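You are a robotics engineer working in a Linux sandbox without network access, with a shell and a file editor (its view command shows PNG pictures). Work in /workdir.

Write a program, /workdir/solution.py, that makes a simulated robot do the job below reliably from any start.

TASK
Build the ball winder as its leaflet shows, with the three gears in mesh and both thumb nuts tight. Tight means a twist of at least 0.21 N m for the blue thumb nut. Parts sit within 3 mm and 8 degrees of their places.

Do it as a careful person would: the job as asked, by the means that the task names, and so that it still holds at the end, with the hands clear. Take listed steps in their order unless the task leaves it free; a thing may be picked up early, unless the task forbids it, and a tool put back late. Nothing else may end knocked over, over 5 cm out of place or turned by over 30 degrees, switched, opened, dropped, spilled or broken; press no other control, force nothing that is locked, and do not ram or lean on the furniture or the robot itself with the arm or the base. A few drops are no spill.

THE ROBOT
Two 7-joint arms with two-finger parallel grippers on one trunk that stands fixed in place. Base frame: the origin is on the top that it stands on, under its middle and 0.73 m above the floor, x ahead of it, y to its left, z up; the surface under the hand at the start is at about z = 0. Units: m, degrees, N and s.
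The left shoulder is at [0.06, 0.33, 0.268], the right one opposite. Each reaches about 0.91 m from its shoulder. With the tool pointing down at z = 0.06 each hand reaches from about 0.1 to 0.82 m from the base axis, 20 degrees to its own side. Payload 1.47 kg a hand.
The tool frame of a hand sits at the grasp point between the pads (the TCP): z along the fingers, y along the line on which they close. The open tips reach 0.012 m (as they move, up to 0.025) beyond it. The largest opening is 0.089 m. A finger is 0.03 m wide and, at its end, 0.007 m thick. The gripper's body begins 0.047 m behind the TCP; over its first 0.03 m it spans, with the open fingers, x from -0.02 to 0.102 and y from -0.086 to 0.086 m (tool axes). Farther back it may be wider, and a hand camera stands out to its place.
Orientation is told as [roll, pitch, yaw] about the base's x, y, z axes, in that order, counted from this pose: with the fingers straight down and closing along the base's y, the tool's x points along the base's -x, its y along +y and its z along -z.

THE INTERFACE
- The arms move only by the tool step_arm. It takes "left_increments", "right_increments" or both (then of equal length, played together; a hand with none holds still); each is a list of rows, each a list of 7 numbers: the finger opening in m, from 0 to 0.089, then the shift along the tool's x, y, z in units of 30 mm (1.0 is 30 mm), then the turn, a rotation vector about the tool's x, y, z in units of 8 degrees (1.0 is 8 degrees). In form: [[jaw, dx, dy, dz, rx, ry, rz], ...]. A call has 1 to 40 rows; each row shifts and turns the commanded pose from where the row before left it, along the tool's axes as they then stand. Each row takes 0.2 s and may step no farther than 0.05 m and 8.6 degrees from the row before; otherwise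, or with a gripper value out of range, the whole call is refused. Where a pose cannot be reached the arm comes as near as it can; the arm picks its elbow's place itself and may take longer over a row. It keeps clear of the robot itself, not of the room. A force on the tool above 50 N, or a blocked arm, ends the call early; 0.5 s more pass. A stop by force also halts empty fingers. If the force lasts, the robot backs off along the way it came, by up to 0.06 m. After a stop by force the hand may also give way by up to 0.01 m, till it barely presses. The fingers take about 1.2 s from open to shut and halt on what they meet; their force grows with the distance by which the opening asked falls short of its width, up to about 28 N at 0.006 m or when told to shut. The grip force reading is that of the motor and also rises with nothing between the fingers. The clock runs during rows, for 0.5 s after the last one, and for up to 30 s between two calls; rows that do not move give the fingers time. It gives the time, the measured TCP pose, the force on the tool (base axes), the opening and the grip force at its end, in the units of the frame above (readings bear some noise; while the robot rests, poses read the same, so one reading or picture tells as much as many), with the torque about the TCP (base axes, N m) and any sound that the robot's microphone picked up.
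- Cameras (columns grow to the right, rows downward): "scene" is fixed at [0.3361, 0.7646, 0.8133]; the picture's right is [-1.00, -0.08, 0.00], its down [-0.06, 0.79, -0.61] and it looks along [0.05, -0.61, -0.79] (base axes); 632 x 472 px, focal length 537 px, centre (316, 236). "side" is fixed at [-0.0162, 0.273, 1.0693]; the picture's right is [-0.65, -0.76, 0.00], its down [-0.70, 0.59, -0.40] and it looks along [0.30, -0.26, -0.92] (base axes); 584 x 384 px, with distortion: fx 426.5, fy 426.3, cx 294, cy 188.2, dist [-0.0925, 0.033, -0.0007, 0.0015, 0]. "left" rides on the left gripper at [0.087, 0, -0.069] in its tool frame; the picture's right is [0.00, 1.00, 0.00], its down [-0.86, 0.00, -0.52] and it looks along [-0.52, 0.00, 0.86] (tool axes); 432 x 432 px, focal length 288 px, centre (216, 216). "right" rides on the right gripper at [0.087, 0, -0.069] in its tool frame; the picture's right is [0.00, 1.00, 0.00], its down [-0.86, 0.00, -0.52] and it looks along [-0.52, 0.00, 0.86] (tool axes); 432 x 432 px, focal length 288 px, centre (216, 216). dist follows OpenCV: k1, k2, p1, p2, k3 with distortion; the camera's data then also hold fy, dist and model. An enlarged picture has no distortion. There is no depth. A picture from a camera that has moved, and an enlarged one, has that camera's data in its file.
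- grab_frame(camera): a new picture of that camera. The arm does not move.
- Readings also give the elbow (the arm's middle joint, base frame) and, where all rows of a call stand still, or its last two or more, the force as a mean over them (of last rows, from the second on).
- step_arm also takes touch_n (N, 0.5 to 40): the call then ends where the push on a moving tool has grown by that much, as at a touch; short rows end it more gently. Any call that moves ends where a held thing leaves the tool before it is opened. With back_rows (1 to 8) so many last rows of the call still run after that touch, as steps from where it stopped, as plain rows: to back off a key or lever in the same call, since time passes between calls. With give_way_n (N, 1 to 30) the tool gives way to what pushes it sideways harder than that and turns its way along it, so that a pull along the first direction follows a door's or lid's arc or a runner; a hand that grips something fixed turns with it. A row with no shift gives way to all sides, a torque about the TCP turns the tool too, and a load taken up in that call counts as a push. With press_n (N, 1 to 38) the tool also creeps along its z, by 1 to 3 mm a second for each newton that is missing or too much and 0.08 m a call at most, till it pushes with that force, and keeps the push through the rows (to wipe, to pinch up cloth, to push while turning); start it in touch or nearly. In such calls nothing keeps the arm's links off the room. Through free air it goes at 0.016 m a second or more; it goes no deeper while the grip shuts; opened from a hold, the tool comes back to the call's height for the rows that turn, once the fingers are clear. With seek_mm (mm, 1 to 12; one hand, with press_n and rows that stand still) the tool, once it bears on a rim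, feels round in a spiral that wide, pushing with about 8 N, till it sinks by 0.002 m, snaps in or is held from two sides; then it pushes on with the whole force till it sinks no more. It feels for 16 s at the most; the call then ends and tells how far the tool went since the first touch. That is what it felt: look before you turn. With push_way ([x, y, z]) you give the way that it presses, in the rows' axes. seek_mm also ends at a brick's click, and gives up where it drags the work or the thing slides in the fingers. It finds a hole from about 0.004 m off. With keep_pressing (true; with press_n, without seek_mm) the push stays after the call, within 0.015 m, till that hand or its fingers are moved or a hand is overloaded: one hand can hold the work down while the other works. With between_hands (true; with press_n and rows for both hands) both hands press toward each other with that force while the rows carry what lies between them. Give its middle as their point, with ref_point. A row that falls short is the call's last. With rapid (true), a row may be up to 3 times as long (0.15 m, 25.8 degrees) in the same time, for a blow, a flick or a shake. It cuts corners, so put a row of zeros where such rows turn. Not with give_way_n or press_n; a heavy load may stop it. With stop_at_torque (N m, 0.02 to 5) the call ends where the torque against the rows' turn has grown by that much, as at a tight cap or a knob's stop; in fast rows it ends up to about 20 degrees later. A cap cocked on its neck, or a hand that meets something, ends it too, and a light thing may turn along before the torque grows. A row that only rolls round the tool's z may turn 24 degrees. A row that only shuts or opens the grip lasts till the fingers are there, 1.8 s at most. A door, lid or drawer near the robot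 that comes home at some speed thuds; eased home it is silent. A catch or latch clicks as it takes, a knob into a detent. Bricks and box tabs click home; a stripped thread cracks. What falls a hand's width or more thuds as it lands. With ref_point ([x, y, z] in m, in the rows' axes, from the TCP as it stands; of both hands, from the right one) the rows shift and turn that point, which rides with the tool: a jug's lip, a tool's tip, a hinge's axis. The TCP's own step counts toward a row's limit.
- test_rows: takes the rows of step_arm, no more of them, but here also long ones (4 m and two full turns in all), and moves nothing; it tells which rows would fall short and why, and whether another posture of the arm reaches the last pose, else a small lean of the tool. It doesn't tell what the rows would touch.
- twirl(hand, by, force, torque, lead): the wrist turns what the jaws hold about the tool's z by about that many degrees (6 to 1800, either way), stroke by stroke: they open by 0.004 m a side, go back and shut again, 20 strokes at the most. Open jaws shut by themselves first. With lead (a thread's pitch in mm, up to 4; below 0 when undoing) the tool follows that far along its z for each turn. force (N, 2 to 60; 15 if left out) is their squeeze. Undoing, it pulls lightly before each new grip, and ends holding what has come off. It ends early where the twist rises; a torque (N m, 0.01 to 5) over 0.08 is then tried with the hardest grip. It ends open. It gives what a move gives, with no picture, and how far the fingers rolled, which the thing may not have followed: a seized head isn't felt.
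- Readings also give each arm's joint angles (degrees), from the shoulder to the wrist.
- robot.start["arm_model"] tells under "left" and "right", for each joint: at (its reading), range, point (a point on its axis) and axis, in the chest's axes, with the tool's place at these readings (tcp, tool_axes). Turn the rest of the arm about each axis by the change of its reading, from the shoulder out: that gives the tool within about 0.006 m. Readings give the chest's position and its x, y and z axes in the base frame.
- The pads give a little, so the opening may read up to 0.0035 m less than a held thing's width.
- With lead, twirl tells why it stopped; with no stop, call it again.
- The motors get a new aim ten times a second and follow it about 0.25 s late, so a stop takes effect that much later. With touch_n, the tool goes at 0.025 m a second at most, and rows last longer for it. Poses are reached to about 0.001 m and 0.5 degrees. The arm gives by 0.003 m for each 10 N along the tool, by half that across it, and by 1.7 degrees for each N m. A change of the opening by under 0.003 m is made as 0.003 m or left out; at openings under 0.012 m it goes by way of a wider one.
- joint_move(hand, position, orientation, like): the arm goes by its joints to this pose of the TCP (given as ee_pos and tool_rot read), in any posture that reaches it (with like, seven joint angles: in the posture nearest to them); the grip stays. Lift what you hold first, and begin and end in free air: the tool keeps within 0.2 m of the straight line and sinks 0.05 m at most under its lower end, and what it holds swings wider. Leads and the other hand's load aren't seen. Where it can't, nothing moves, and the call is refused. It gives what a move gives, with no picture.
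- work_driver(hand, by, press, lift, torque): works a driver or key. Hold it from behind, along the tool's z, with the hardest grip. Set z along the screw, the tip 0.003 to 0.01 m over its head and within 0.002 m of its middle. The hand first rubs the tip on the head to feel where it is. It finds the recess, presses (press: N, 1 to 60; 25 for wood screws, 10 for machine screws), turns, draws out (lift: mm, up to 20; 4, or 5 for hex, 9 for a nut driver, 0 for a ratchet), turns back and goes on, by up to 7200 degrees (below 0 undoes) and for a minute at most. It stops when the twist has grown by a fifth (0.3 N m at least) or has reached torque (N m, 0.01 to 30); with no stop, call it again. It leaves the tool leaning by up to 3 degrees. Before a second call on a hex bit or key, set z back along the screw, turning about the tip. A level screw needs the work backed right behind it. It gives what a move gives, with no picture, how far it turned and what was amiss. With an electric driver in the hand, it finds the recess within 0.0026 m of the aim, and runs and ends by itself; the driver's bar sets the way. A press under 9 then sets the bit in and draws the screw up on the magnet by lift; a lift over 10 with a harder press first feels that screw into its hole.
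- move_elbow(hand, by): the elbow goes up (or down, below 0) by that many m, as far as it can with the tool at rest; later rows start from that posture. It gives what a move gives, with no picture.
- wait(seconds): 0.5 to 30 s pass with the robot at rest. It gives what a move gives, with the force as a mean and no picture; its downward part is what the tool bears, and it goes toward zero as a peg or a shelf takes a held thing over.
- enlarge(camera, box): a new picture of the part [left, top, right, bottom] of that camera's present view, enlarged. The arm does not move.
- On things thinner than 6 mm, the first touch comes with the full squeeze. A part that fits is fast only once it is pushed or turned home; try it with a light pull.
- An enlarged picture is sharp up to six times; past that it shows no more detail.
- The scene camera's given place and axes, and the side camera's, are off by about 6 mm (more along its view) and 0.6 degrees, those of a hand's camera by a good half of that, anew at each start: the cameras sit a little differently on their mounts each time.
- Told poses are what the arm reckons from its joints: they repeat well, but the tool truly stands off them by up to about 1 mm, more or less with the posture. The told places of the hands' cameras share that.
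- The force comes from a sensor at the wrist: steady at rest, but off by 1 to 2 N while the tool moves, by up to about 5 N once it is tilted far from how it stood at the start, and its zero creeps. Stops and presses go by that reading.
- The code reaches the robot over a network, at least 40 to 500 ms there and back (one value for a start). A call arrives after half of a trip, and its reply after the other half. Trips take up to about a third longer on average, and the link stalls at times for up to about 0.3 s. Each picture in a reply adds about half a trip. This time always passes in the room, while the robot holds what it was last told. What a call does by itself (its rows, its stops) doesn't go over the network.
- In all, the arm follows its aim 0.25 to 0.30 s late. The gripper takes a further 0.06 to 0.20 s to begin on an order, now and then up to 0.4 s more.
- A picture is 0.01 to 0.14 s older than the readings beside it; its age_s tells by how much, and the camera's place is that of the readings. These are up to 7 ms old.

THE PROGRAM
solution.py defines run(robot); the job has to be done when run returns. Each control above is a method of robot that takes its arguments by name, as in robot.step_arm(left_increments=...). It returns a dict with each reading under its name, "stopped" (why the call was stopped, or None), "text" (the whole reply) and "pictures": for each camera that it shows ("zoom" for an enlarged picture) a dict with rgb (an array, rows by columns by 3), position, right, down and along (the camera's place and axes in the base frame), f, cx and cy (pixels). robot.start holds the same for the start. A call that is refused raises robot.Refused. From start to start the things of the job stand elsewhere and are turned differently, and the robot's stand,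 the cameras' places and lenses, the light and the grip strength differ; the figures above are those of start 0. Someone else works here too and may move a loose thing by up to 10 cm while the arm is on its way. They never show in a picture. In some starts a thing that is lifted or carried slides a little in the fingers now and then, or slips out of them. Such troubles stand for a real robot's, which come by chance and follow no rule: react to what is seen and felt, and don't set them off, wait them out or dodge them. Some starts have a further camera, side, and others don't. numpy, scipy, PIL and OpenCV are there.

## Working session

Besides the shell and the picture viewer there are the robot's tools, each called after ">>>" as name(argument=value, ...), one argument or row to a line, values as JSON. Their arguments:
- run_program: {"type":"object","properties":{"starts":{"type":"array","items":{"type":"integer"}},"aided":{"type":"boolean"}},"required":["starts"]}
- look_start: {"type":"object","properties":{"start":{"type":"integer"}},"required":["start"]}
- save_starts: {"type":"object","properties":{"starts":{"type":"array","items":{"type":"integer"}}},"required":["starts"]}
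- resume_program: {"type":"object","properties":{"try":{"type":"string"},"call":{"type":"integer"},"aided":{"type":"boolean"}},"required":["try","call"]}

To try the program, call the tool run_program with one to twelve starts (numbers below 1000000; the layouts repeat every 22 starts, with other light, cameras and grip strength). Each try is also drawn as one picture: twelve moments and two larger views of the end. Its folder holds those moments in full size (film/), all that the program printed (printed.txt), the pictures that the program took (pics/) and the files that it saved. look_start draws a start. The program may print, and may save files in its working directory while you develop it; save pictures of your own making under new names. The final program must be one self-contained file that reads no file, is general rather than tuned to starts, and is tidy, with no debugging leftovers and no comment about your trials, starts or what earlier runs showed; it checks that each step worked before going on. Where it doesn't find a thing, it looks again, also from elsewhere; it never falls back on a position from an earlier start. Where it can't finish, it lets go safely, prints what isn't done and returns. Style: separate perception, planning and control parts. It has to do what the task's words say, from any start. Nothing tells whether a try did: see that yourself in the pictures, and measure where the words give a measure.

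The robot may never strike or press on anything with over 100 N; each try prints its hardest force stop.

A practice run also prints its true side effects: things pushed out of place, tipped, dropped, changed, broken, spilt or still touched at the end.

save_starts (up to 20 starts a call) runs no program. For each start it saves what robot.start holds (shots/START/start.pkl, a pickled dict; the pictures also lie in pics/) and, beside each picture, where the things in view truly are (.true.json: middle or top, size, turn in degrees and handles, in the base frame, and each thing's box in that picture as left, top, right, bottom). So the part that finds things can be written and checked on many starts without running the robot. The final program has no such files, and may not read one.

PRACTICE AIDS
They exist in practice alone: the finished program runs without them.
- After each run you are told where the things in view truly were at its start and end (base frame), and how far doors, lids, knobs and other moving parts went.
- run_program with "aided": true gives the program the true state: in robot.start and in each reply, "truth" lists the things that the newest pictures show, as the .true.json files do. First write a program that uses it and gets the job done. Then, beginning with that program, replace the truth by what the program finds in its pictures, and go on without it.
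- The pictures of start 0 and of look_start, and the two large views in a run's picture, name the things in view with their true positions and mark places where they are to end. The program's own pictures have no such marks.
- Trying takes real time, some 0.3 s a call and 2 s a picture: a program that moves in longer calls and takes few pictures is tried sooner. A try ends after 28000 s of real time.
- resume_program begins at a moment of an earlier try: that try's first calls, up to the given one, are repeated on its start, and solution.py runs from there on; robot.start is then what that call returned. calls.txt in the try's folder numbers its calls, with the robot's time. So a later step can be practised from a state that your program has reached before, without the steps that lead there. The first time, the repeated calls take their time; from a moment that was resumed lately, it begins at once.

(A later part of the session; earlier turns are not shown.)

```bash
cd /workdir/runs/036_start208; awk -F'[# ]' '$2<=645' notes.txt | cut -c1-200
```

```text
#43 axles 0.5395884717795024 0.01708626340436755
#43 calibrated left (345.32 -60.59 29.96) tilt 0.04@-79 yaw -0.0 (2.23 -0.30 -13.00) tilt 0.20@131 yaw -0.2
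#95 axles 0.6750257833542486 0.015862357817021843
#95 calibrated right (344.89 -60.33 28.38) tilt 0.02@-12 yaw -0.0 (1.30 -2.66 -2.36) tilt 0.33@103 yaw 0.2
#124 stock crank gear 0.57 (296.58 354.01 9.98) tilt 0.33@66 yaw 147.5 0.57
#124 stock spool disc 0.82 (466.07 -448.94 9.11) tilt 0.12@-41 yaw 0.0 0.82
#124 stock idler gear 0.57 (508.84 339.20 8.98) tilt 0.19@-161 yaw 20.5 0.57
#124 stock spool gear 0.46 (193.73 195.54 9.41) tilt 1.07@-160 yaw 4.5 0.46
#124 stock washer 0.76 (225.01 -30.42 17.35) tilt 0.06@50 yaw -0.0 0.76 0.74
#124 stock washer 0.74 (225.38 29.77 17.45) tilt 0.04@-19 yaw 0.0 0.76 0.74
#124 stock thumb nut 0.79 (474.54 -156.37 9.06) tilt 0.01@-40 yaw 0.0 0.79 0.75
#124 stock thumb nut 0.75 (203.33 -217.53 9.30) tilt 0.02@178 yaw 0.0 0.79 0.75
#124 stock brass bush 0.74 (464.73 121.27 9.34) tilt 0.04@-40 yaw 0.0 0.74 0.52 0.50
#124 stock brass bush 0.52 (429.75 383.37 12.67) tilt 99.90@93 yaw -90.3 0.74 0.52 0.50
#124 stock brass bush 0.50 (179.27 272.20 5.07) tilt 24.61@180 yaw 0.0 0.74 0.52 0.50
#124 stock spool head 0.77 (334.94 -285.55 9.08) tilt 0.16@145 yaw 4.0 0.77
#124 stock winding spool 0.83 (271.96 -399.67 9.20) tilt 0.10@5 yaw -0.0 0.83
#124 stock crank grip 0.51 (261.57 238.85 9.36) tilt 0.30@-65 yaw 0.0 0.51
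#124 stock tension post 0.60 (526.84 -191.45 9.21) tilt 0.07@166 yaw 0.0 0.60 0.44
#124 stock tension post 0.44 (255.28 -455.87 9.23) tilt 0.03@146 yaw 0.0 0.60 0.44
#124 stock wooden stand 0.67 (244.74 -370.62 9.08) tilt 0.16@39 yaw -0.3 0.67 0.67
#124 stock wooden stand 0.67 (244.82 -300.49 9.07) tilt 0.14@-4 yaw 0.2 0.67 0.67
#124 stock yarn guide 0.51 (335.37 -440.83 11.18) tilt 0.13@-124 yaw 88.7 0.51
#124 ===== bush on the spool axle
#129 plan bush on the spool axle left direct cost 0.1 (0.00 0.00 31.40) tilt 180.00@0 yaw 60.0
#132 POSTURE [ 95.   0. -68. 124.   0.  56.  87.] [ 81.   0. -54. 124.   0.  56.  87.]
#136 remeasure brass bush 1 score 0.82 0.82 support 0.69 0.68 (464.73 121.27 9.34) tilt 0.04@-40 yaw 0.0 -> (462.85 119.44 6.84) tilt 1.01@75 yaw -0.0 OK
#139 remeasure brass bush 2 score 0.82 0.86 support 0.72 0.81 (462.85 119.44 6.84) tilt 1.01@75 yaw -0.0 -> (463.49 120.92 9.57) tilt 0.00@166 yaw 0.0 OK
#142 gripped brass bush True opening 13.2 of 14.0 (0.36 -0.75 32.33) tilt 179.90@-90 yaw 59.8 F [-0.5 -0.2  0.9]
#145 in hand brass bush support 0.85 (1.25 2.67 3.41) tilt 0.38@47 yaw -0.0
#153 sight support 0.76 [0.41 -0.48 1.44] sd [0.06 0.14 0.19]
#154 in hand brass bush support 0.78 (0.12 0.15 0.30) tilt 0.15@68 yaw 0.0
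#155 lined up (-0.18 0.04 32.81) tilt 0.05@103 yaw -0.0 F [ 0.1 -0.3 -0.2]
#156 slid (-0.71 -0.02 32.61) tilt 0.05@103 yaw -0.0 dF [-0.5  0.   1. ] stopped in row 5 (
#157    pressed (356.30 -125.30 61.90) tilt 179.86@-150 yaw 164.9 [-0.8  0.6  1.2] stopped in row 5 (left hand): it sank and bears again, or is held from two sides; the commanded pose is now the measu
#158    eased (356.10 -125.70 61.90) tilt 179.86@-150 yaw 164.9 [-0.2 -0.1  0.6] None
#158 sought (2.13 2.24 3.48) tilt 0.47@39 yaw -0.0 dF [-0.3  0.2  0.8] 
#159    pressed (357.20 -126.10 58.40) tilt 179.80@-105 yaw 164.9 [-4.4  6.7 18.6] None
#160    eased (357.10 -126.00 58.40) tilt 179.86@-150 yaw 164.9 [-0.6 -0.2  1. ] None
#160 pushed (1.58 1.35 -0.02) tilt 0.47@39 yaw -0.0 dF [-0.7  0.1  1.2] 
#162 in hand brass bush support 0.67 (-0.17 0.96 2.76) tilt 1.13@-67 yaw 0.0
#162    left (1.30 2.25 2.74) tilt 1.10@-43 yaw 0.0
#168 sight support 0.70 [0.60 -0.13 1.50] sd [0.06 0.13 0.20]
#169 in hand brass bush support 0.66 (0.00 0.27 0.50) tilt 0.53@49 yaw -0.0
#170 lined up (-0.36 -0.13 32.57) tilt 0.22@95 yaw -0.0 F [-0.2 -0.3  0.1]
#171 slid (-0.95 -0.14 32.47) tilt 0.22@95 yaw -0.0 dF [-0.1  0.2  0.9] stopped in row 6 (
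#172    pressed (356.80 -125.60 58.50) tilt 179.68@71 yaw 179.7 [-0.2  0.4  0.8] stopped in row 5 (left hand): it sank and bears again, or is held from two sides; the commanded pose is now the measure
#173    eased (356.90 -125.60 58.50) tilt 179.70@90 yaw 179.7 [-0.4 -0.2  0.6] None
#173 sought (1.32 2.83 3.26) tilt 0.86@-4 yaw 0.1 dF [-0.2  0.1  0.5] 
#174    pressed (357.50 -126.20 58.20) tilt 179.78@63 yaw 179.8 [-4.8  9.  18.9] None
#175    eased (357.50 -126.20 58.20) tilt 179.68@71 yaw 179.7 [-0.6  0.5  1. ] None
#175 pushed (0.48 2.57 2.95) tilt 0.91@2 yaw 0.1 dF [-0.4  0.8  0.9] 
#177 in hand brass bush support 0.67 (0.02 0.06 0.17) tilt 0.59@-96 yaw 0.0
#177    left (0.50 2.62 3.12) tilt 1.01@-33 yaw 0.1
#183 sight support 0.69 [0.26 -0.63 1.60] sd [0.06 0.14 0.21]
#184 in hand brass bush support 0.67 (0.01 0.10 0.30) tilt 0.45@56 yaw -0.0
#185 lined up (-0.01 0.14 32.83) tilt 0.18@119 yaw -0.0 F [-0.3 -0.2  0. ]
#186 slid (-0.81 0.36 32.33) tilt 0.18@119 yaw -0.0 dF [ 0.  -0.2  0.9] stopped in row 5 (
#187    pressed (357.60 -125.20 58.20) tilt 179.46@111 yaw 179.6 [-0.5  0.   1. ] stopped in row 5 (left hand): it sank and bears again, or is held from two sides; the commanded pose is now the measur
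#188    eased (357.60 -125.30 58.20) tilt 179.49@101 yaw 179.6 [ 0.1 -0.1  0.7] None
#188 sought (1.64 1.67 3.33) tilt 0.87@-17 yaw -0.1 dF [0.4 0.1 0.7] 
#189    pressed (358.00 -126.20 57.60) tilt 179.68@108 yaw 179.6 [-5.7  8.1 18.5] None
#190    eased (357.90 -126.10 57.60) tilt 179.68@108 yaw 179.6 [-0.7  0.2  0.6] None
#190 pushed (0.72 1.85 2.74) tilt 1.06@-20 yaw -0.1 dF [-0.4  0.4  0.6] 
#192 in hand brass bush support 0.64 (-0.04 -0.05 -0.08) tilt 0.30@-147 yaw -0.0
#192    left (0.68 1.80 2.66) tilt 0.91@-35 yaw -0.1
#194 TROUBLE the brass bush does not go on
#202 in hand brass bush support 0.80 (0.52 -0.10 0.25) tilt 0.64@120 yaw -0.0
#204 set down brass bush (364.98 179.66 9.30) tilt 0.00@0 yaw 90.0 (365.24 179.53 13.58) tilt 0.28@87 yaw 89.9 stopped in row 13 (left hand): the force on the tool changed by as much as was asked; the
#214 plan bush on the spool axle right direct cost 0.7 (0.00 0.00 31.40) tilt 180.00@0 yaw 180.0
#229    twin 0.85 sunk 0.1 holes 0.86 (367.21 177.91 8.41) tilt 0.15@-115 yaw 90.0
#229    twin 0.29 sunk 9.6 holes -0.47 (366.87 174.98 29.39) tilt 174.61@61 yaw 90.1
#229 study brass bush 3 score 0.85 support 0.82 (365.24 179.53 9.30) tilt 0.00@0 yaw 90.0 -> (367.21 177.91 8.41) tilt 0.15@-115 yaw 90.0
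#229 plan bush on the spool axle right direct cost 0.7 (0.00 0.00 31.40) tilt 180.00@0 yaw 180.0
#235 remeasure brass bush 4 score 0.85 0.87 support 0.81 0.82 (367.21 177.91 8.41) tilt 0.15@-115 yaw 90.0 -> (367.27 177.94 8.45) tilt 0.00@-152 yaw 90.0 OK
#238 remeasure brass bush 5 score 0.86 0.87 support 0.82 0.86 (367.27 177.94 8.45) tilt 0.00@-152 yaw 90.0 -> (367.10 177.92 8.50) tilt 0.00@-154 yaw 90.0 OK
#241 gripped brass bush True opening 13.9 of 14.0 (0.43 0.41 31.30) tilt 179.90@179 yaw -179.8 F [-0.3  0.2  0.3]
#244 in hand brass bush support 0.85 (0.29 0.10 0.07) tilt 0.19@-168 yaw 0.0
#247 POSTURE [ 77.  -2. -25. 109. -16.  67.  32.] [ 60.  -2.  -8. 109. -16.  67.  32.]
#253 sight support 0.79 [0.46 -0.05 0.29] sd [0.07 0.09 0.16]
#254 in hand brass bush support 0.81 (0.07 -0.04 -0.09) tilt 0.10@38 yaw -0.0
#255 lined up (-0.71 0.15 32.23) tilt 0.31@26 yaw -0.0 F [-0.6  0.  -0.2]
#256 slid (-0.03 0.10 -0.27) tilt 0.31@26 yaw -0.0 dF [0.2 0.1 1. ] stopped in row 20 
#258 in hand brass bush support 0.79 (-0.10 -0.35 0.06) tilt 0.12@14 yaw -0.0
#258    left (-0.13 -0.25 -0.21) tilt 0.43@23 yaw -0.0
#263 seated brass bush 1 score 0.88 support 0.85 (0.29 -0.66 0.63) tilt 0.15@161 yaw 0.0
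#263 ===== bush on the idler axle
#263 plan bush on the idler axle right direct cost 5.5 (5.97 -10.35 35.42) tilt 135.00@120 yaw -60.0
#280    twin 0.84 sunk -0.1 holes 0.77 (178.45 272.55 5.32) tilt 26.27@180 yaw 0.0
#280    twin 0.27 sunk 0.5 holes -0.01 (163.29 275.90 29.07) tilt 142.43@-18 yaw 1.1
#280 study brass bush 3 score 0.84 support 0.82 (179.27 272.20 5.07) tilt 24.61@180 yaw 0.0 -> (178.45 272.55 5.32) tilt 26.27@180 yaw 0.0
#280 plan bush on the idler axle right direct cost 5.5 (5.97 -10.35 35.42) tilt 135.00@120 yaw -60.0
#282 POSTURE [ -5.  -1.  62. 106. -15.  -4. 137.] [ 26.  -0.  31. 105. -16.  -4. 138.]
#287 remeasure brass bush 4 score 0.84 0.85 support 0.83 0.85 (178.45 272.55 5.32) tilt 26.27@180 yaw 0.0 -> (178.58 272.54 5.50) tilt 26.25@-180 yaw 0.0 OK
#290 remeasure brass bush 5 score 0.83 0.80 support 0.83 0.80 (178.58 272.54 5.50) tilt 26.25@-180 yaw 0.0 -> (178.23 272.67 5.59) tilt 26.23@180 yaw 0.0 OK
#293 gripped brass bush True opening 13.2 of 14.0 (16.68 -0.29 33.75) tilt 134.93@-180 yaw -67.9 F [-0.6  0.1  0.1]
#296 in hand brass bush support 0.90 (-0.23 0.34 0.06) tilt 0.79@-71 yaw -0.1
#303 sight support 0.82 [0.76 -0.27 0.42] sd [0.15 0.09 0.13]
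#304 in hand brass bush support 0.89 (0.02 -0.06 -0.12) tilt 0.03@4 yaw 0.0
#305 lined up (0.57 -0.60 49.69) tilt 0.28@165 yaw 0.0 F [-0.4 -0.3 -0.3]
#306 slid (0.38 0.20 -0.37) tilt 0.19@-149 yaw -0.0 dF [-0.7  1.1  0.9] stopped in row 26 
#308 in hand brass bush support 0.77 (-0.14 0.08 0.01) tilt 0.36@-147 yaw -0.2
#308    left (0.15 0.20 -0.36) tilt 0.56@-148 yaw -0.1
#313 seated brass bush 1 score 0.92 support 0.91 (0.26 -0.79 0.28) tilt 0.14@130 yaw 0.0
#313 ===== bush on the crank axle
#316 plan bush on the crank axle left direct cost 5.8 (-24.78 0.00 28.81) tilt 120.00@-0 yaw -0.0
#331    twin 0.81 sunk 0.5 holes -0.06 (428.98 383.10 13.68) tilt 102.38@93 yaw -89.7
#331    twin 0.18 sunk 8.0 holes -0.24 (427.15 420.25 5.32) tilt 77.91@-87 yaw -89.7
#331 study brass bush 3 score 0.81 support 0.81 (429.75 383.37 12.67) tilt 99.90@93 yaw -90.3 -> (428.98 383.10 13.68) tilt 102.38@93 yaw -89.7
#331 plan bush on the crank axle left direct cost 5.9 (-24.78 0.00 28.81) tilt 120.00@-0 yaw -0.0
#335 POSTURE [-63.  -5.  25. 113.  35.  99.  51.] [-52.  -4.  14. 113.  35.  98.  52.]
#340 remeasure brass bush 4 score 0.82 0.82 support 0.81 0.82 (428.98 383.10 13.68) tilt 102.38@93 yaw -89.7 -> (428.72 382.96 13.97) tilt 102.41@93 yaw -89.7 OK
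#343 remeasure brass bush 5 score 0.82 0.83 support 0.82 0.85 (428.72 382.96 13.97) tilt 102.41@93 yaw -89.7 -> (428.94 382.99 14.06) tilt 102.16@93 yaw -89.7 OK
#346 gripped brass bush True opening 13.9 of 14.0 (-12.93 0.10 35.87) tilt 119.94@-0 yaw -0.0 F [0.1 0.  0.8]
#349 in hand brass bush support 0.81 (-1.63 0.49 4.50) tilt 0.51@-82 yaw 0.5
#350 TROUBLE there is no way to set the brass bush down as it is held
#357 in hand brass bush support 0.79 (0.06 0.07 -0.35) tilt 0.14@-16 yaw 0.0
#359 set down brass bush (360.36 219.66 13.13) tilt 18.00@0 yaw 46.4 (360.51 219.58 16.96) tilt 17.82@-0 yaw 46.4 stopped in row 15 (left hand): the force on the tool changed by as much as was asked; 
#362 plan bush on the crank axle left direct cost 0.3 (0.00 0.00 31.40) tilt 180.00@0 yaw 60.0
#377    twin 0.79 sunk 0.9 holes 0.81 (366.19 221.09 9.22) tilt 0.46@82 yaw 45.1
#377    twin 0.31 sunk 8.1 holes -0.69 (365.91 224.23 32.48) tilt 174.11@-61 yaw 45.0
#377 study brass bush 3 score 0.79 support 0.73 (360.51 219.58 13.13) tilt 18.00@0 yaw 46.4 -> (366.19 221.09 9.22) tilt 0.46@82 yaw 45.1
#381 plan bush on the crank axle right direct cost 0.2 (0.00 0.00 31.40) tilt 180.00@0 yaw 75.0
#389 remeasure brass bush 4 score 0.81 0.87 support 0.75 0.83 (366.19 221.09 9.22) tilt 0.46@82 yaw 45.1 -> (366.27 221.60 8.87) tilt 0.00@141 yaw 45.1 OK
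#392 remeasure brass bush 5 score 0.82 0.87 support 0.78 0.85 (366.27 221.60 8.87) tilt 0.00@141 yaw 45.1 -> (366.27 221.44 8.86) tilt 0.00@7 yaw 45.1 OK
#395 gripped brass bush True opening 13.5 of 14.0 (-0.19 0.32 31.54) tilt 179.80@-90 yaw 75.0 F [-0.5 -0.1  0. ]
#398 in hand brass bush support 0.85 (0.34 1.00 -0.45) tilt 0.13@163 yaw -0.0
#403 sight support 0.72 [0.35 -0.49 0.44] sd [0.07 0.10 0.16]
#404 in hand brass bush support 0.84 (0.03 0.06 0.07) tilt 0.03@13 yaw 0.0
#405 lined up (0.06 0.28 49.57) tilt 0.06@-110 yaw -0.0 F [-0.4  0.1 -0.3]
#406 slid (0.62 -0.15 -0.33) tilt 0.12@-164 yaw -0.0 dF [-1.2  0.4  3.9] 
#408 in hand brass bush support 0.86 (-0.02 -0.06 -0.08) tilt 0.07@-6 yaw 0.0
#408    left (0.59 -0.21 -0.41) tilt 0.06@-141 yaw 0.0
#413 seated brass bush 1 score 0.86 support 0.83 (-0.55 -0.67 0.52) tilt 0.07@115 yaw 0.0
#413 ===== crank gear
#418 plan crank gear left direct cost 4.1 (0.00 0.00 38.21) tilt 180.00@0 yaw -0.0
#427 remeasure crank gear 1 score 0.84 0.84 support 0.79 0.79 (296.58 354.01 9.98) tilt 0.33@66 yaw 147.5 -> (296.75 353.89 9.92) tilt 0.00@67 yaw 147.6 OK
#430 remeasure crank gear 2 score 0.83 0.82 support 0.77 0.76 (296.75 353.89 9.92) tilt 0.00@67 yaw 147.6 -> (296.89 353.69 9.90) tilt 0.00@56 yaw 147.6 OK
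#433 gripped crank gear True opening 30.4 of 32.0 (0.01 0.08 37.70) tilt 179.78@-26 yaw 0.0 F [-0.5  0.5  0.7]
#436 in hand crank gear support 0.76 (3.07 0.28 2.87) tilt 0.09@-81 yaw 0.1
#438 REFUSED joint_move it found no way there; nothing moved
#438 REFUSED joint_move it found no way there; nothing moved
#448 sight support 0.71 [0.69 -0.05 0.96] sd [0.14 0.13 0.23]
#449 in hand crank gear support 0.78 (-0.21 -0.05 -0.03) tilt 0.04@143 yaw -0.1
#450 lined up (-1.24 -0.00 45.89) tilt 0.03@155 yaw -0.0 F [-0.6  0.1 -0.6]
#451 slid (-0.54 0.60 29.19) tilt 0.03@155 yaw -0.0 dF [0.1 0.1 1.2] stopped in row 12 
#452    pressed (354.60 13.40 71.50) tilt 179.68@-108 yaw -89.9 [-0.7  0.4  1.4] stopped in row 5 (left hand): it sank and bears again, or is held from two sides; the commanded pose is now the measure
#453    eased (355.10 13.80 71.80) tilt 179.68@-108 yaw -89.9 [-1.2  0.2 -0.8] None
#453 sought (0.72 -0.38 3.60) tilt 0.12@175 yaw 0.1 dF [-0.6  0.1 -0.2] 
#454    pressed (355.50 12.50 69.50) tilt 179.70@-90 yaw -90.1 [-7.3  5.6 18.5] None
#455    eased (355.50 12.70 69.60) tilt 179.68@-108 yaw -89.9 [-0.7  0.1 -0.9] None
#455 pushed (1.82 0.02 1.40) tilt 0.12@175 yaw 0.1 dF [-0.1  0.  -0.3] 
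#457 in hand crank gear support 0.74 (-0.45 0.01 1.66) tilt 0.02@-13 yaw 0.0
#457    left (1.26 0.13 3.95) tilt 0.10@177 yaw 0.1
#463 sight support 0.77 [0.34 0.20 1.08] sd [0.13 0.14 0.20]
#464 in hand crank gear support 0.79 (-0.03 -0.05 0.06) tilt 0.07@73 yaw 0.0
#465 lined up (-0.31 -0.20 45.09) tilt 0.11@136 yaw 0.0 F [-0.4 -0.2 -0.2]
#466 slid (0.49 0.21 29.09) tilt 0.11@136 yaw 0.1 dF [0.2 1.  1.1] stopped in row 12 
#467    pressed (353.70 12.10 69.70) tilt 179.78@-27 yaw -90.0 [0.2 0.3 1.2] stopped in row 5 (left hand): it sank and bears again, or is held from two sides; the commanded pose is now the measured on
#468    eased (353.70 12.10 69.70) tilt 179.78@-27 yaw -90.0 [-0.1  0.4  0.7] None
#468 sought (2.07 -1.31 3.09) tilt 0.25@-62 yaw 0.0 dF [0.3 0.6 0.9] 
#469    pressed (354.20 11.60 69.60) tilt 179.90@-0 yaw -90.0 [-4.   5.8 18.3] None
#470    eased (354.10 11.70 69.60) tilt 179.78@-27 yaw -90.0 [0.  0.4 1. ] None
#470 pushed (2.47 -0.91 2.99) tilt 0.25@-62 yaw 0.0 dF [0.4 0.6 1.2] 
#472 in hand crank gear support 0.73 (0.07 0.05 -0.00) tilt 0.32@-165 yaw -0.0
#472    left (2.54 -0.85 2.98) tilt 0.36@-122 yaw -0.0
#478 sight support 0.81 [0.38 0.08 1.08] sd [0.13 0.13 0.19]
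#479 in hand crank gear support 0.78 (0.01 -0.05 0.09) tilt 0.08@85 yaw 0.0
#480 lined up (-0.20 -0.17 44.57) tilt 0.03@-56 yaw 0.0 F [-0.4  0.  -0.4]
#481 slid (0.20 0.54 29.17) tilt 0.03@-56 yaw 0.0 dF [0.2 0.5 1.3] stopped in row 12 
#482    pressed (354.80 12.00 69.60) tilt 180.00@0 yaw -89.9 [-0.7  0.3  0.8] stopped in row 5 (left hand): it sank and bears again, or is held from two sides; the commanded pose is now the measured o
#483    eased (354.90 12.00 69.60) tilt 180.00@0 yaw -89.9 [-0.8  0.5  0.7] None
#483 sought (2.06 -0.25 3.07) tilt 0.09@-163 yaw 0.1 dF [-0.4  0.5  1.1] 
#484    pressed (355.30 11.70 69.60) tilt 179.86@135 yaw -90.0 [-6.9  7.3 18.9] None
#485    eased (355.20 11.70 69.60) tilt 180.00@0 yaw -89.9 [-0.7  0.4  0.7] None
#485 pushed (2.36 0.05 3.07) tilt 0.09@-163 yaw 0.1 dF [-0.3  0.4  1.1] 
#487 in hand crank gear support 0.73 (-0.00 0.06 -0.07) tilt 0.14@-122 yaw -0.0
#487    left (2.36 0.11 3.00) tilt 0.21@-137 yaw 0.1
#489 TROUBLE the crank gear does not go on
#497 in hand crank gear support 0.80 (0.15 -0.07 0.12) tilt 0.19@99 yaw 0.1
#499 set down crank gear (404.99 219.65 8.90) tilt 0.00@0 yaw 165.0 (405.12 218.60 12.99) tilt 0.19@-36 yaw 165.1 stopped in row 15 (left hand): the force on the tool changed by as much as was asked; 
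#509 plan crank gear right direct cost 0.6 (0.00 0.00 38.21) tilt 180.00@0 yaw 105.0
#524 study crank gear 3 score 0.85 support 0.86 (405.12 218.60 8.90) tilt 0.00@0 yaw 165.0 -> (407.44 218.05 8.39) tilt 0.05@-149 yaw 165.1
#524 plan crank gear right direct cost 0.6 (0.00 0.00 38.21) tilt 180.00@0 yaw 180.0
#529 remeasure crank gear 4 score 0.81 0.71 support 0.87 0.89 (407.44 218.05 8.39) tilt 0.05@-149 yaw 165.1 -> (407.28 218.07 8.44) tilt 0.00@-158 yaw 165.1 OK
#532 remeasure crank gear 5 score 0.81 0.78 support 0.87 0.86 (407.28 218.07 8.44) tilt 0.00@-158 yaw 165.1 -> (407.22 217.80 8.45) tilt 0.00@-163 yaw 165.0 OK
#535 gripped crank gear True opening 30.4 of 32.0 (-0.27 0.14 38.45) tilt 179.90@-92 yaw -179.8 F [-0.5  0.6 -0.5]
#538 in hand crank gear support 0.86 (0.11 0.06 -0.30) tilt 0.07@-10 yaw 0.1
#544 sight support 0.72 [0.11 -0.29 0.09] sd [0.14 0.09 0.23]
#545 in hand crank gear support 0.83 (0.00 0.02 -0.09) tilt 0.06@-16 yaw 0.1
#546 lined up (0.04 0.09 45.18) tilt 0.09@-147 yaw 0.2 F [-0.8  0.4 -1.4]
#547 slid (-0.06 0.30 -0.62) tilt 0.09@-147 yaw 0.2 dF [-0.1  0.1  1. ] stopped in row 24 
#549 in hand crank gear support 0.82 (-0.03 0.02 0.01) tilt 0.06@-30 yaw -0.0
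#549    left (-0.09 0.32 -0.61) tilt 0.08@-107 yaw 0.2
#549 off by -0.2
#554 seated crank gear 1 score 0.85 support 0.80 (1.06 0.42 -0.14) tilt 0.17@-5 yaw 0.2
#554 ===== idler gear
#558 plan idler gear left direct cost 0.5 (0.00 0.00 38.38) tilt 180.00@0 yaw -165.0
#563 POSTURE [ -53.   -2.   52.  126.    2.   55. -147.] [ -39.   -2.   38.  126.    1.   55. -146.]
#567 remeasure idler gear 1 score 0.87 0.87 support 0.86 0.86 (508.84 339.20 8.98) tilt 0.19@-161 yaw 20.5 -> (508.51 338.83 10.09) tilt 0.00@32 yaw 20.7 OK
#570 remeasure idler gear 2 score 0.86 0.86 support 0.85 0.82 (508.51 338.83 10.09) tilt 0.00@32 yaw 20.7 -> (508.62 339.05 9.98) tilt 0.00@28 yaw 20.7 OK
#573 gripped idler gear True opening 26.7 of 28.0 (0.49 -0.14 38.72) tilt 179.90@-91 yaw -165.1 F [-0.1 -0.1  0.9]
#576 in hand idler gear support 0.80 (-2.15 -0.77 2.95) tilt 0.11@-5 yaw 0.5
#578 POSTURE [-19.  -0.  29. 122.   1.  58. -89.] [-32.  -0.  41. 122.   2.  58. -89.]
#585 sight support 0.80 [0.03 -1.42 1.31] sd [0.07 0.08 0.15]
#588 mate crank gear support 0.82 seen 447 (0.00 -0.02 0.05) tilt 0.30@-27 yaw 0.0
#591 in hand idler gear support 0.72 (0.25 0.11 -0.40) tilt 0.16@-26 yaw 0.2
#592 lined up (-0.42 0.31 45.33) tilt 0.26@-71 yaw -0.0 F [-0.4  0.2 -0.2]
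#593 slid (0.33 -0.53 28.54) tilt 0.29@-51 yaw -0.0 dF [-0.1 -0.1  1. ] stopped in row 12 
#594    pressed (355.70 -77.90 98.30) tilt 179.70@180 yaw 89.9 [-5.8  5.2 11.3] None
#595    eased (355.60 -77.70 98.40) tilt 179.78@-154 yaw 89.8 [-0.8  0.9  1. ] None
#595 sought (0.50 0.49 28.54) tilt 0.13@29 yaw -1.2 dF [-0.4  0.7  1.2] 
#596    pressed (355.80 -78.30 96.40) tilt 179.68@-162 yaw 89.8 [-5.2  5.6 17.1] None
#597    eased (355.60 -78.10 96.40) tilt 179.78@-154 yaw 89.8 [-0.9  0.4  0.7] None
#597 pushed (0.89 0.58 26.54) tilt 0.13@29 yaw -1.2 dF [-0.5  0.2  0.9] 
#599 in hand idler gear support 0.68 (-2.92 -0.78 1.41) tilt 7.43@15 yaw 1.2
#599    left (-1.95 -0.07 27.95) tilt 7.56@15 yaw -0.0
#605 sight support 0.75 [0.18 -1.23 1.44] sd [0.07 0.08 0.15]
#608 mate crank gear support 0.79 seen 411 (0.09 0.15 -0.07) tilt 0.12@-27 yaw -0.1
#611 in hand idler gear support 0.69 (0.38 0.03 -0.18) tilt 0.42@179 yaw -0.2
#612 lined up (0.28 0.09 45.74) tilt 0.11@81 yaw -0.2 F [ 0.  -0.6  0.3]
#613 slid (0.03 -0.16 28.44) tilt 0.11@81 yaw -0.2 dF [-0.3  0.6  0.8] stopped in row 12 
#614    pressed (354.10 -67.60 97.70) tilt 171.99@-89 yaw 88.8 [-3.8 -2.3 10.6] None
#615    eased (354.30 -67.50 97.70) tilt 171.99@-89 yaw 88.9 [0.1 0.  0.9] None
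#615 sought (-6.83 -2.49 28.53) tilt 0.78@-154 yaw -1.0 dF [0.1 0.6 0.6] 
#616    pressed (355.50 -69.10 97.20) tilt 171.60@-90 yaw 88.7 [-4.2  5.6 19.3] None
#617    eased (355.60 -68.90 97.20) tilt 171.60@-90 yaw 88.8 [0.1 0.7 1.1] None
#617 pushed (-5.50 -0.92 28.03) tilt 1.16@-163 yaw -1.1 dF [0.1 1.3 0.8] 
#619 in hand idler gear support 0.66 (0.06 -0.02 0.02) tilt 0.29@153 yaw 0.1
#619    left (-5.34 -0.92 28.05) tilt 1.38@-172 yaw -1.1
#625 sight support 0.76 [0.09 -1.01 1.38] sd [0.07 0.08 0.15]
#628 mate crank gear support 0.81 seen 416 (0.08 0.12 -0.10) tilt 0.13@-7 yaw -0.0
#631 in hand idler gear support 0.68 (0.05 0.03 0.03) tilt 0.18@-128 yaw -0.1
#632 lined up (0.06 0.05 45.35) tilt 0.29@87 yaw -0.1 F [-0.4 -0.2  0.4]
#633 slid (0.11 -0.14 28.45) tilt 0.29@87 yaw -0.1 dF [-0.3  0.4  0.7] stopped in row 12 
#634    pressed (354.70 -71.40 71.50) tilt 172.99@-86 yaw 90.4 [-0.5  0.   1.4] stopped in row 5 (left hand): it sank and bears again, or is held from two sides; the commanded pose is now the measured
#635    eased (354.80 -71.60 71.50) tilt 172.99@-86 yaw 90.4 [-0.4 -0.2  0.8] None
#635 sought (-3.25 -1.01 2.45) tilt 0.25@-105 yaw 0.5 dF [0.  0.  0.4] 
#636    pressed (355.00 -71.90 71.30) tilt 173.19@-87 yaw 90.3 [-6.9  8.4 20.7] None
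#637    eased (355.00 -71.90 71.40) tilt 173.19@-87 yaw 90.3 [-0.6  0.   1.2] None
#637 pushed (-3.11 -0.84 2.35) tilt 0.14@-42 yaw 0.4 dF [-0.2  0.2  0.8] 
#639 in hand idler gear support 0.63 (-0.01 0.04 0.13) tilt 0.23@-169 yaw 0.1
#639    left (-3.13 -0.80 2.48) tilt 0.19@-131 yaw 0.5
#641 TROUBLE the idler gear does not go on
```

```bash
cd /workdir/dev; cat src/74_handle.py
```

```text
THREAD_PITCH = 1.25     # mm
TIGHT = 0.3             # N m; well over the 0.21 that is asked for
STUCK = 7.0             # N; far more than any one part weighs


def paces(*stretches):
    """Row lengths for stretches of (length, longest row), at most 40 in all."""
    steps = []
    for length, pace in stretches:
        if length > 0.05 * MM:
            count = int(np.ceil(length / pace))
            steps += [length / count] * count
    return steps[:40]


def close_on(hand, transfer):
    """From the high pose of a transfer: close in on its part, measure it once more and grip it."""
    part, visit = transfer.part, transfer.pick
    kind, views = part.kind, part.views
    part.views, part.doubtful = [], True
    hand.glide(visit.near)
    if not remeasure(hand, part, views + [hand.close_up(part.outline)]):
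        raise Trouble(f"the {kind.name} does not lie as it did")
    contact = part.pose @ transfer.in_part
    near = contact @ inverse(visit.contact) @ visit.near
    hand.glide(near)
    way = (contact - hand.aim)[:3, 3]
    hand.feel(way, paces((np.linalg.norm(way), 4 * MM)), 6)
    arrived = hand.miss(contact) < 2.5 * MM
    if arrived:
        if part.outline[:, 2].max() < hand.bench.ground(part.middle) + 8.5 * MM:
            hand.feel(-EZ, paces((6 * MM, 0.5 * MM)), 3)    # so thin a part is pinched off the very ground
        hand.set_jaw(SHUT)
    note('gripped', kind.name, arrived, 'opening %.1f of %.1f' % (hand.opening / MM, transfer.width / MM), fmt(inverse(hand.tool) @ part.pose), 'F', hand.force)  #DBG
    if not (arrived and max(transfer.width - 4.5 * MM, MM) < hand.opening < transfer.width + 2 * MM):
        hand.set_jaw(transfer.width + JAW_PLAY)
        hand.glide(near)
        raise Trouble(f"the fingers did not close on the {kind.name}")


def take(hand, transfer):
    """From the high pose of a transfer: grip its part and lift it to travelling height."""
    part, kind = transfer.part, transfer.part.kind
    with hand.venture(transfer.pick.contact):
        close_on(hand, transfer)
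    if part.outline[:, 2].min() > hand.bench.ground(part.middle) + 5 * MM and kind is WASHER:
        hand.bench.perches.append(slab((-9, 9), (-9, 9), (-8, 0)).at(part.pose))
    part.state = "held"
    hand.load = Load(part, centred(inverse(hand.tool) @ part.pose), transfer.width)
    if kind is NUT and hand.bench.over_axle(part.middle):
        unscrew(hand)
    lift(hand, transfer.pick.lift, np.linalg.norm(transfer.pick.lift))
    measure_load(hand)
    hand.rise()


def lift(hand, direction, height):
    """Draw the load away from where it stands, or let go of it if it holds fast there."""
    if height > MM and hand.feel(direction, paces((height, 5 * MM)), STUCK):
        part = hand.load.part
        note('LIFT stopped', hand.force, hand.rig.readings['stopped'])  #DBG
        let_go(hand, hand.held, "loose")
        raise Trouble(f"the {part.kind.name} holds fast")


def push_free(hand, part, shove):
    """Move a part that cannot be gripped where it lies.  It has to be looked for afterwards."""
    hand.set_jaw(SHUT)
    hand.travel(shove.posture)
    hand.glide(shove.start)
    hand.bench.lose(part, part.middle + shove.way)
    hand.feel(shove.approach, paces((9 * MM, MM)), 5)
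    note('   met', fmt(hand.tool), hand.force, hand.rig.readings['stopped'])  #DBG
    if shove.approach[2] < 0:
        down = (hand.aim[:3, :3].T @ shove.approach).tolist()
        hand.step([hand.aim] * 5 + hand.line_to(shifted(hand.aim, shove.way), 0.015), press_n=4, push_way=down)
        hand.aim = hand.tool
    else:
        hand.feel(shove.way, paces((np.linalg.norm(shove.way), 4 * MM)), 12)
    note('   shoved', fmt(hand.tool), hand.force, hand.rig.readings['stopped'])  #DBG
    hand.glide(shifted(hand.aim, -5 * MM * shove.approach), within=4 * MM)
    hand.rise()


def carry_to(hand, seat):
    """Bring the load to a little way above a seat.  Returns the pose that it is to have there."""
    visit = hand.visit(seat)
    if visit is None:
        raise Trouble(f"there is no way to set the {hand.load.part.kind.name} down as it is held")
    with hand.venture(visit.contact):
        hand.travel(visit.posture)
        hand.glide(visit.near)
    return visit.part_pose


def aim_at(hand, step, pose):
    """Where the load has to go, as the hand's camera sees it from here, given about where that is."""
    bench, kind = hand.bench, step.kind
    motion = sight_base(hand, pose[:3, 3])
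    mate, near = step.mate(bench), hand.aim
    if mate:
        aside = near @ make_pose([-kind.shape.high[0] * bool(step.host), 0, 0])
        if hand.space().obstacles.clearance(hand.cloud, between([near, aside])) > 3 * MM:
            hand.glide(aside)
        seen = sight_mate(hand, mate, motion)
        motion = seen if step.host else motion
        pose = nearest(step.seat(bench).poses, pose)
        hand.glide(near)
    if not measure_load(hand):
        hand.rise()
        if not measure_load(hand):
            raise Trouble(f"the camera does not show how the {kind.name} is held")
        hand.glide(near)
    goal = motion @ pose
    if not kind.period:
        goal = make_pose(goal[:3, 3], swing(hand.held[:3, 2], goal[:3, 2]) @ hand.held[:3, :3])
    return goal


def height_over(hand, goal):
    return float((hand.held - goal)[:3, 3] @ goal[:3, 2])


def slide_on(hand, goal, entry, home, seek):
    """Set the load on its pin or into its hole and slide it down.  Returns whether it got to a height."""
    axis, part = goal[:3, 2], hand.load.part
    hand.glide(shifted(goal, (entry + 3 * MM) * axis) @ inverse(hand.load.in_hand), 0.04)
    note('lined up', fmt(inverse(goal) @ hand.held), 'F', hand.force)  #DBG
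    rest = hand.force  #DBG
    beyond_seat = 0 if part.kind is WASHER else 2 * MM
    hand.feel(-axis, paces((6 * MM, MM), (entry - 7 * MM, 3 * MM), (4 * MM + beyond_seat, MM)), 6)
    note('slid', fmt(inverse(goal) @ hand.held), 'dF', hand.force - rest, (hand.rig.readings['stopped'] or '')[:18])  #DBG
    if height_over(hand, goal) > home:
        hand.press(-axis, 8, seek_mm=seek)
        note('sought', fmt(inverse(goal) @ hand.held), 'dF', hand.force - rest, (hand.rig.readings['stopped'] or '')[:18])  #DBG
    if home < height_over(hand, goal) < entry - 4.5 * MM:
        hand.press(-axis, 20)
        note('pushed', fmt(inverse(goal) @ hand.held), 'dF', hand.force - rest, (hand.rig.readings['stopped'] or '')[:18])  #DBG
    measure_load(hand)
    note('   left', fmt(inverse(goal) @ hand.held))  #DBG
    return height_over(hand, goal) < home + 0.7 * MM


def true_up(hand, step):
    """Swing the load round its axle, with what it sits on, till they face the way that the leaflet shows."""
    bench = hand.bench
    pointer = hand.held if step.kind.period else step.mate(bench).pose
    degrees = wrap(FACING - heading((inverse(bench.base) @ pointer)[:3, 0]))
    note('off by %.1f' % degrees)  #DBG
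    if abs(degrees) > 1:
        matrix, pivot = turn(EZ, degrees), apply(bench.base, np.array(step.axle) * MM)
        hand.step(hand.line_to(turned(hand.aim, matrix, pivot), 0.01, 10), touch_n=15)
        note('   swung', hand.force, hand.rig.readings['stopped'])  #DBG
        for part in bench.in_state("fitted"):
            if distance(part.pose[:2, 3], pivot[:2]) < 45 * MM:
                part.pose = turned(part.pose, matrix, pivot)


def let_go(hand, pose, state):
    """Open the fingers, with the part at this pose, and draw them back and up."""
    load, tool = hand.load, hand.aim
    hand.set_jaw(load.width + JAW_PLAY)
    hand.load, load.part.pose, load.part.state = None, pose, state
    hand.glide(withdrawal(load.part.kind, pose, tool, load.width), 0.06, 4 * MM)
    hand.rise()


def screw_down(hand, goal):
    """Turn a nut that stands on its thread till it is tight.  Returns whether it got so."""
    load, axis = hand.load, goal[:3, 2]
    for _ in range(7):
        hand.jaw = load.width + JAW_PLAY
        stopped = hand.move("twirl", None, hand=hand.name, by=900, lead=THREAD_PITCH, torque=TIGHT)
        height = height_over(hand, goal)
        note('twirl', fmt(inverse(goal) @ hand.held), stopped)  #DBG
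        if stopped and "torque asked" in stopped:
            return True
        if stopped and "nothing" in stopped or height < -3 * MM:
            break
        upright = make_pose(goal[:3, 3] + max(height, 0) * axis, swing(hand.held[:3, 2], axis) @ hand.held[:3, :3])
        hand.glide(upright @ inverse(load.in_hand), 0.02)
    return False


def unscrew(hand):
    """Undo the nut between the fingers till it has come off its thread."""
    load = hand.load
    for _ in range(5):
        hand.jaw = load.width + JAW_PLAY
        stopped = hand.move("twirl", None, hand=hand.name, by=-900, lead=-THREAD_PITCH, torque=3 * TIGHT)
        note('untwirl', fmt(hand.held), stopped)  #DBG
        if stopped and "come off" in stopped:
            hand.jaw = SHUT
            return
    let_go(hand, hand.held, "loose")
    raise Trouble("the thumb nut does not come off")


def set_in(hand, step):
    """Carry the load to its seat, fit it there and let go."""
    part, kind = hand.load.part, step.kind
    for seek in (2, 3, 4):
        seat = step.seat(hand.bench)
        pose = carry_to(hand, seat)
        goal = aim_at(hand, step, pose)
        if slide_on(hand, goal, seat.entry, step.home * MM, seek):
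            if step.axle:
                true_up(hand, step)
            done = kind is not NUT or screw_down(hand, goal)
            let_go(hand, step.home_pose(hand.bench, goal), "fitted")
            if done and check_seated(hand, part, step):
                return
            hand.bench.lose(part, part.middle)
            raise Dropped(f"the {kind.name} does not sit right")
        lift(hand, seat.axis, seat.entry + 12 * MM - height_over(hand, goal))
        hand.rise()
    raise Trouble(f"the {kind.name} does not go on")


def set_down(hand, seat):
    """Lay the load down on the ground at a seat."""
    part, pose = hand.load.part, carry_to(hand, seat)
    measure_load(hand)
    hand.glide(shifted(pose, 26 * MM * EZ) @ inverse(hand.load.in_hand), 0.05)
    fall = apply(pose, part.kind.shape.corners)[:, 2].min() - MAT_LEVEL
    hand.feel(-EZ, paces((20 * MM, 2 * MM), (fall + 10 * MM, MM)), 3)
    note('set down', part.kind.name, fmt(pose), fmt(hand.held), hand.rig.readings['stopped'])  #DBG
    let_go(hand, make_pose([*hand.held[:2, 3], pose[2, 3] - fall], pose[:3, :3]), "loose")
```

```bash
cd /workdir/dev; cat src/72_look.py
```

```text
BASE_VIEWS = ((0.27, 0, 0), (0.26, -60, 35), (0.26, 60, 35), (0.27, 0, 50))     # reach, yaw, tilt
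SURVEY_VIEWS = ([(-0.055, y, 0) for y in (0.09, 0.27, 0.44)]                    # x and y from the base, tilt
                + [(0.155, y, 18) for y in (0.44, 0.27, 0.09)])


def try_travel(hand, postures):
    """Go to the first of some postures that can be reached.  Returns whether one could."""
    for posture in postures:
        try:
            hand.travel(posture)
            return True
        except Trouble as trouble:
            note('try_travel', trouble)  #DBG
            if hand.load:
                raise
    return False


def look_from(hand, tool):
    space = hand.airspace()
    return (space.obstacles.clearance(hand.cloud, tool) > 2 * MM
            and try_travel(hand, space.postures(tool, hand.joints)[0][:20:8]))


def find_bearings(hand):
    """Find the base, and calibrate the hand's camera on it.  Returns the pictures taken."""
    optics = hand.optics
    for x, y in ((0.36, 0.1), (0.33, -0.05), (0.4, 0.3), (0.45, 0.0)):
        if not look_from(hand, camera_over([x, y * hand.side, 0], 0.45, 0, 0)):
            continue
        views = [hand.picture()]
        optics.base = find_base(views[0])
        if optics.base is None:
            continue
        if hand.bench.base is None:
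            hand.bench.base = optics.base
        features = apply(optics.base, np.array([(*POST_HOLES[0], 0), (*GUIDE_HOLE, 0), IDLER_AXLE, SPOOL_AXLE]) * MM)
        for reach, yaw, tilt in BASE_VIEWS:
            if look_from(hand, camera_over(apply(optics.base, [0.005, -0.01, 0.011]), reach, yaw * hand.side, tilt)):
                views += [hand.picture(), hand.close_up(features, 20 * MM)]
        if len(views) >= 7 and calibrate(optics, views):
            note('calibrated', hand.name, fmt(optics.base), fmt(optics.mount_error)); keep_optics(hand.rig)  #DBG
            return [view.renewed() for view in views if view.f == views[0].f]
    raise Trouble(f"the {hand.name} camera does not find the base")


def survey(hand, shift=(0.0, 0.0)):
    """Pictures of this hand's half of the bench."""
    views = []
    for x, y, tilt in SURVEY_VIEWS:
        target = hand.optics.base[:3, 3] * [1, 1, 0] + [x + shift[0], (y + shift[1]) * hand.side, 0]
        if look_from(hand, camera_over(target, 0.33, 0, tilt)):
            views.append(hand.picture())
    return views


def look_around(hand, target, size, count, views=(), without=(), close=True):
    """Add pictures of a place from new sides."""
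    views = list(views)
    for _ in range(count):
        postures = viewpoints(hand.space(*without), hand.joints, hand.cloud, target, size, [v.eye for v in views])
        if try_travel(hand, postures[:3]):
            views.append(hand.close_up(target[None], size + 8 * MM) if close else hand.picture())
    return views


def stood_flat(hand, kind, pose):
    """The pose made exactly upright on the ground, or None if it is far from that."""
    around = pose[:3, 3] + 4 * MM * np.array([EX, -EX, EY, -EY])
    grounds = ground_level(hand.bench.base, around) + hand.optics.base[2, 3] - BOARD_LEVEL
    level = min(np.add.outer(grounds, np.array(kind.perches) * MM).ravel(), key=lambda z: abs(z - pose[2, 3]))
    if angle_between(pose[:3, 2], EZ) > 6 or abs(level - pose[2, 3]) > 2.5 * MM:
        return None
    upright = turned(pose, swing(pose[:3, 2], EZ), apply(pose, kind.shape.middle))
    return shifted(upright, (level - upright[2, 3]) * EZ)


def remeasure(hand, part, views):
    """Fit a loose part anew, as the last of the views shows it.  Returns whether it is where it was thought."""
    kind, screens = part.kind, hand.bench.screens(part)
    found, doubt = settle(kind, part.pose, views, screens, spread(3, 1.5, 3, 5)), spread(0.5, 0.5, 0.7, 1)
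    uprights = [stood_flat(hand, kind, pose) for pose in (found.pose, part.pose)]
    for upright in [pose for pose in uprights if pose is not None][:1]:
        flat = settle(kind, upright, views, screens, spread(3, 0.4, 0.01, 5))
        if flat.support > found.support - 0.06:
            found, doubt = flat, spread(1, 0.1, 0.01, 2)
    last = settle(kind, found.pose, views[-1:], screens, doubt, 1)
    sure = found.support > 0.5 and last.support > 0.42 and min(found.score, last.score) > FAIR_SCORE
    note('remeasure', kind.name, len(views), 'score %.2f %.2f support %.2f %.2f' % (found.score, last.score, found.support, last.support), fmt(part.pose), '->', fmt(last.pose), 'OK' if sure else 'UNSURE')  #DBG
    show(views[-1], [(kind.shape, last.pose)], ('loose ' if sure else 'unsure ') + kind.name, screens)  #DBG
    if sure:
        part.pose = last.pose
    return sure


def right_way_up(hand, part, found, views):
    """A sighting of a round part or that of its upended twin: the one whose holes show and that does not sink in."""
    def merit(sighting):
        corners = apply(sighting.pose, kind.shape.corners) + (bench.base - hand.optics.base)[2, 3] * EZ
        sunk = -Obstacles(bench.blocks(part)).distances(corners).min()
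        holes = hole_evidence(kind.shape, sighting.pose, views, screens)
        note('   twin %.2f sunk %.1f holes %.2f' % (sighting.score, sunk / MM, holes), fmt(sighting.pose))  #DBG
        return sighting.score * (1 + 0.3 * holes - 0.06 * max(sunk / MM - 1.5, 0))

    kind, bench, screens = part.kind, hand.bench, hand.bench.screens(part)
    upended = found.pose @ turned(np.eye(4), turn(EX, 180), kind.shape.middle)
    return max(found, settle(kind, upended, views, screens, spread(4, 4, 8, 10), 5), key=merit)


def study(hand, part, views=(), least=FAIR_SCORE):
    """Measure a loose part from several sides.  Returns whether it was seen, with at least this score."""
    kind, screens = part.kind, hand.bench.screens(part)
    views = look_around(hand, part.middle, kind.shape.reach, 3 - len(views), views, [part])
    if len(views) < 2:
        return False
    found = settle_turned(kind, part.pose, views, screens, spread(4, 4, 8, 10), 3)
    if max(view.likeness(kind.colour).mean() for view in views) > 0.02:
        for tilts, enough in ((kind.rests, 0.6), (range(10, 180, 20), GOOD_SCORE)):
            if found.score < enough:
                other = locate(kind, part.middle, 12 * MM, views, screens, hand.bench.ground, tilts)
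                found = max(found, other, key=lambda sighting: sighting.score)
    if not kind.period and kind is not WASHER:
        found = right_way_up(hand, part, found, views)
    note('study', kind.name, len(views), 'score %.2f support %.2f' % (found.score, found.support), fmt(part.pose), '->', fmt(found.pose))  #DBG
    for i, v in enumerate(views): show(v, [(kind.shape, found.pose)], 'study%d %s' % (i, kind.name), screens)  #DBG
    if found.score < least or found.support < 0.45:
        return False
    part.pose, part.views = found.pose, views
    return True


def measure_load(hand):
    """Find how the part now sits in the fingers.  Returns whether the picture showed that."""
    load, kind = hand.load, hand.load.part.kind
    view = hand.close_up(apply(hand.held, kind.shape.corners), 10 * MM)
    pose = fit_in_hand(kind, view, load.in_hand, tip_reach(load.width) - 8 * MM, hand.bench.screens())
    note('in hand', kind.name, 'NOT SEEN' if pose is None else 'support %.2f ' % edge_support(kind.shape, pose, [view], hand.bench.screens()) + fmt(inverse(load.in_hand) @ inverse(view.tool) @ pose))  #DBG
    show(view, [(kind.shape, hand.held if pose is None else pose)], 'held ' + kind.name, hand.bench.screens())  #DBG
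    if pose is not None:
        load.in_hand = inverse(view.tool) @ pose
    return pose is not None


def sight_base(hand, place):
    """How the base, with all that is fitted, seems moved at a place, from where the hand now stands."""
    bench, view = hand.bench, hand.picture()
    screens = [(hand.load.part.kind.shape, hand.held)] + [part.piece for part in bench.in_state("loose")]
    fit = Fit(BASE_SHAPE, bench.base, [view], spread(1, 0.7, 0.01, 0.1), screens, frame=make_pose(place),
              riders=[part.piece for part in bench.in_state("fitted")], wobble=0)
    fit.refine(2, 1.5, 1, 0.7, 0.5)
    note('sight', 'support %.2f' % fit.support, mm(fit.values[:3]), 'sd', mm(fit.errors[:3]))  #DBG
    show(view, [(s, fit.motion @ p) for s, p in fit.pieces], 'sight', screens + fit.pieces)  #DBG
    return fit.motion if fit.support > 0.3 else np.eye(4)


def sight_mate(hand, mate, motion):
    """Note how a fitted part has turned on its axle.  Returns how it seems moved, given how the base does."""
    view = hand.close_up(mate.outline)
    screens = hand.bench.screens(mate) + [(hand.load.part.kind.shape, hand.held)]
    fit = Fit(mate.kind.shape, motion @ mate.pose, [view], spread(0.6, 0.4, 0.7, 4), screens,
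              frame=motion @ mate.pose, wobble=0)
    fit.search(spread(0.9, 0, 0, 7)).refine(1, 1, 0.7, 0.5)
    note('mate', mate.kind.name, 'support %.2f seen %.0f' % (fit.support, fit.seen / MM), fmt(inverse(motion @ mate.pose) @ fit.pose))  #DBG
    show(view, [(mate.kind.shape, fit.pose)], 'mate', screens)  #DBG
    if fit.support < 0.45 or fit.seen < 40 * MM:
        return motion
    mate.pose = spun(mate.pose, np.degrees(fit.values[5]))
    return fit.pose @ inverse(mate.pose)


def check_seated(hand, part, step):
    """Look at a part that has been set in, and note how it is turned.  Returns whether it sits right."""
    kind, screens = part.kind, hand.bench.screens(part)
    views = [hand.close_up(part.outline)]
    for _ in range(3):
        found = settle_turned(kind, part.pose, views, screens, spread(1, 1, 1.5, 5), 1.5)
        note('seated', kind.name, len(views), 'score %.2f support %.2f' % (found.score, found.support), fmt(inverse(part.pose) @ found.pose))  #DBG
        show(views[-1], [(kind.shape, found.pose)], 'seated ' + kind.name, screens)  #DBG
        pose = step.seated(part.pose, found.pose)
        if found.support > 0.5 and found.score > 0.1 and pose is not None:
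            part.pose = pose
            return True
        if len(views) < 3:
            views = look_around(hand, part.middle, kind.shape.reach, 1, views, [part])
    return False


def find_on_seat(hand, kind, seat):
    """A part that is caught on its seat's pin or in its hole, at whatever height and however cocked, or None."""
    def best_of(guesses):
        return max((settle_turned(kind, guess, views, screens, spread(1.5, 1.5, 4, 8), 2) for guess in guesses),
                   key=lambda sighting: sighting.score)

    screens = hand.bench.screens()
    views = look_around(hand, apply(seat.poses[0], kind.shape.middle), kind.shape.reach + seat.entry / 2, 3)
    found = best_of(shifted(seat.poses[0], height * seat.axis) for height in np.arange(0, seat.entry + 3 * MM, 3 * MM))
    for _ in range(2):
        if found.support < 0.65:
            found = best_of(turned(found.pose, turn(turn(EZ, angle) @ EX, 12), found.pose[:3, 3])
                            for angle in range(0, 360, 60))
    note('on seat', kind.name, 'score %.2f support %.2f' % (found.score, found.support), fmt(inverse(seat.poses[0]) @ found.pose))  #DBG
    return Part(kind, found.pose, views=views) if found.score > FAIR_SCORE and found.support > 0.55 else None
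```

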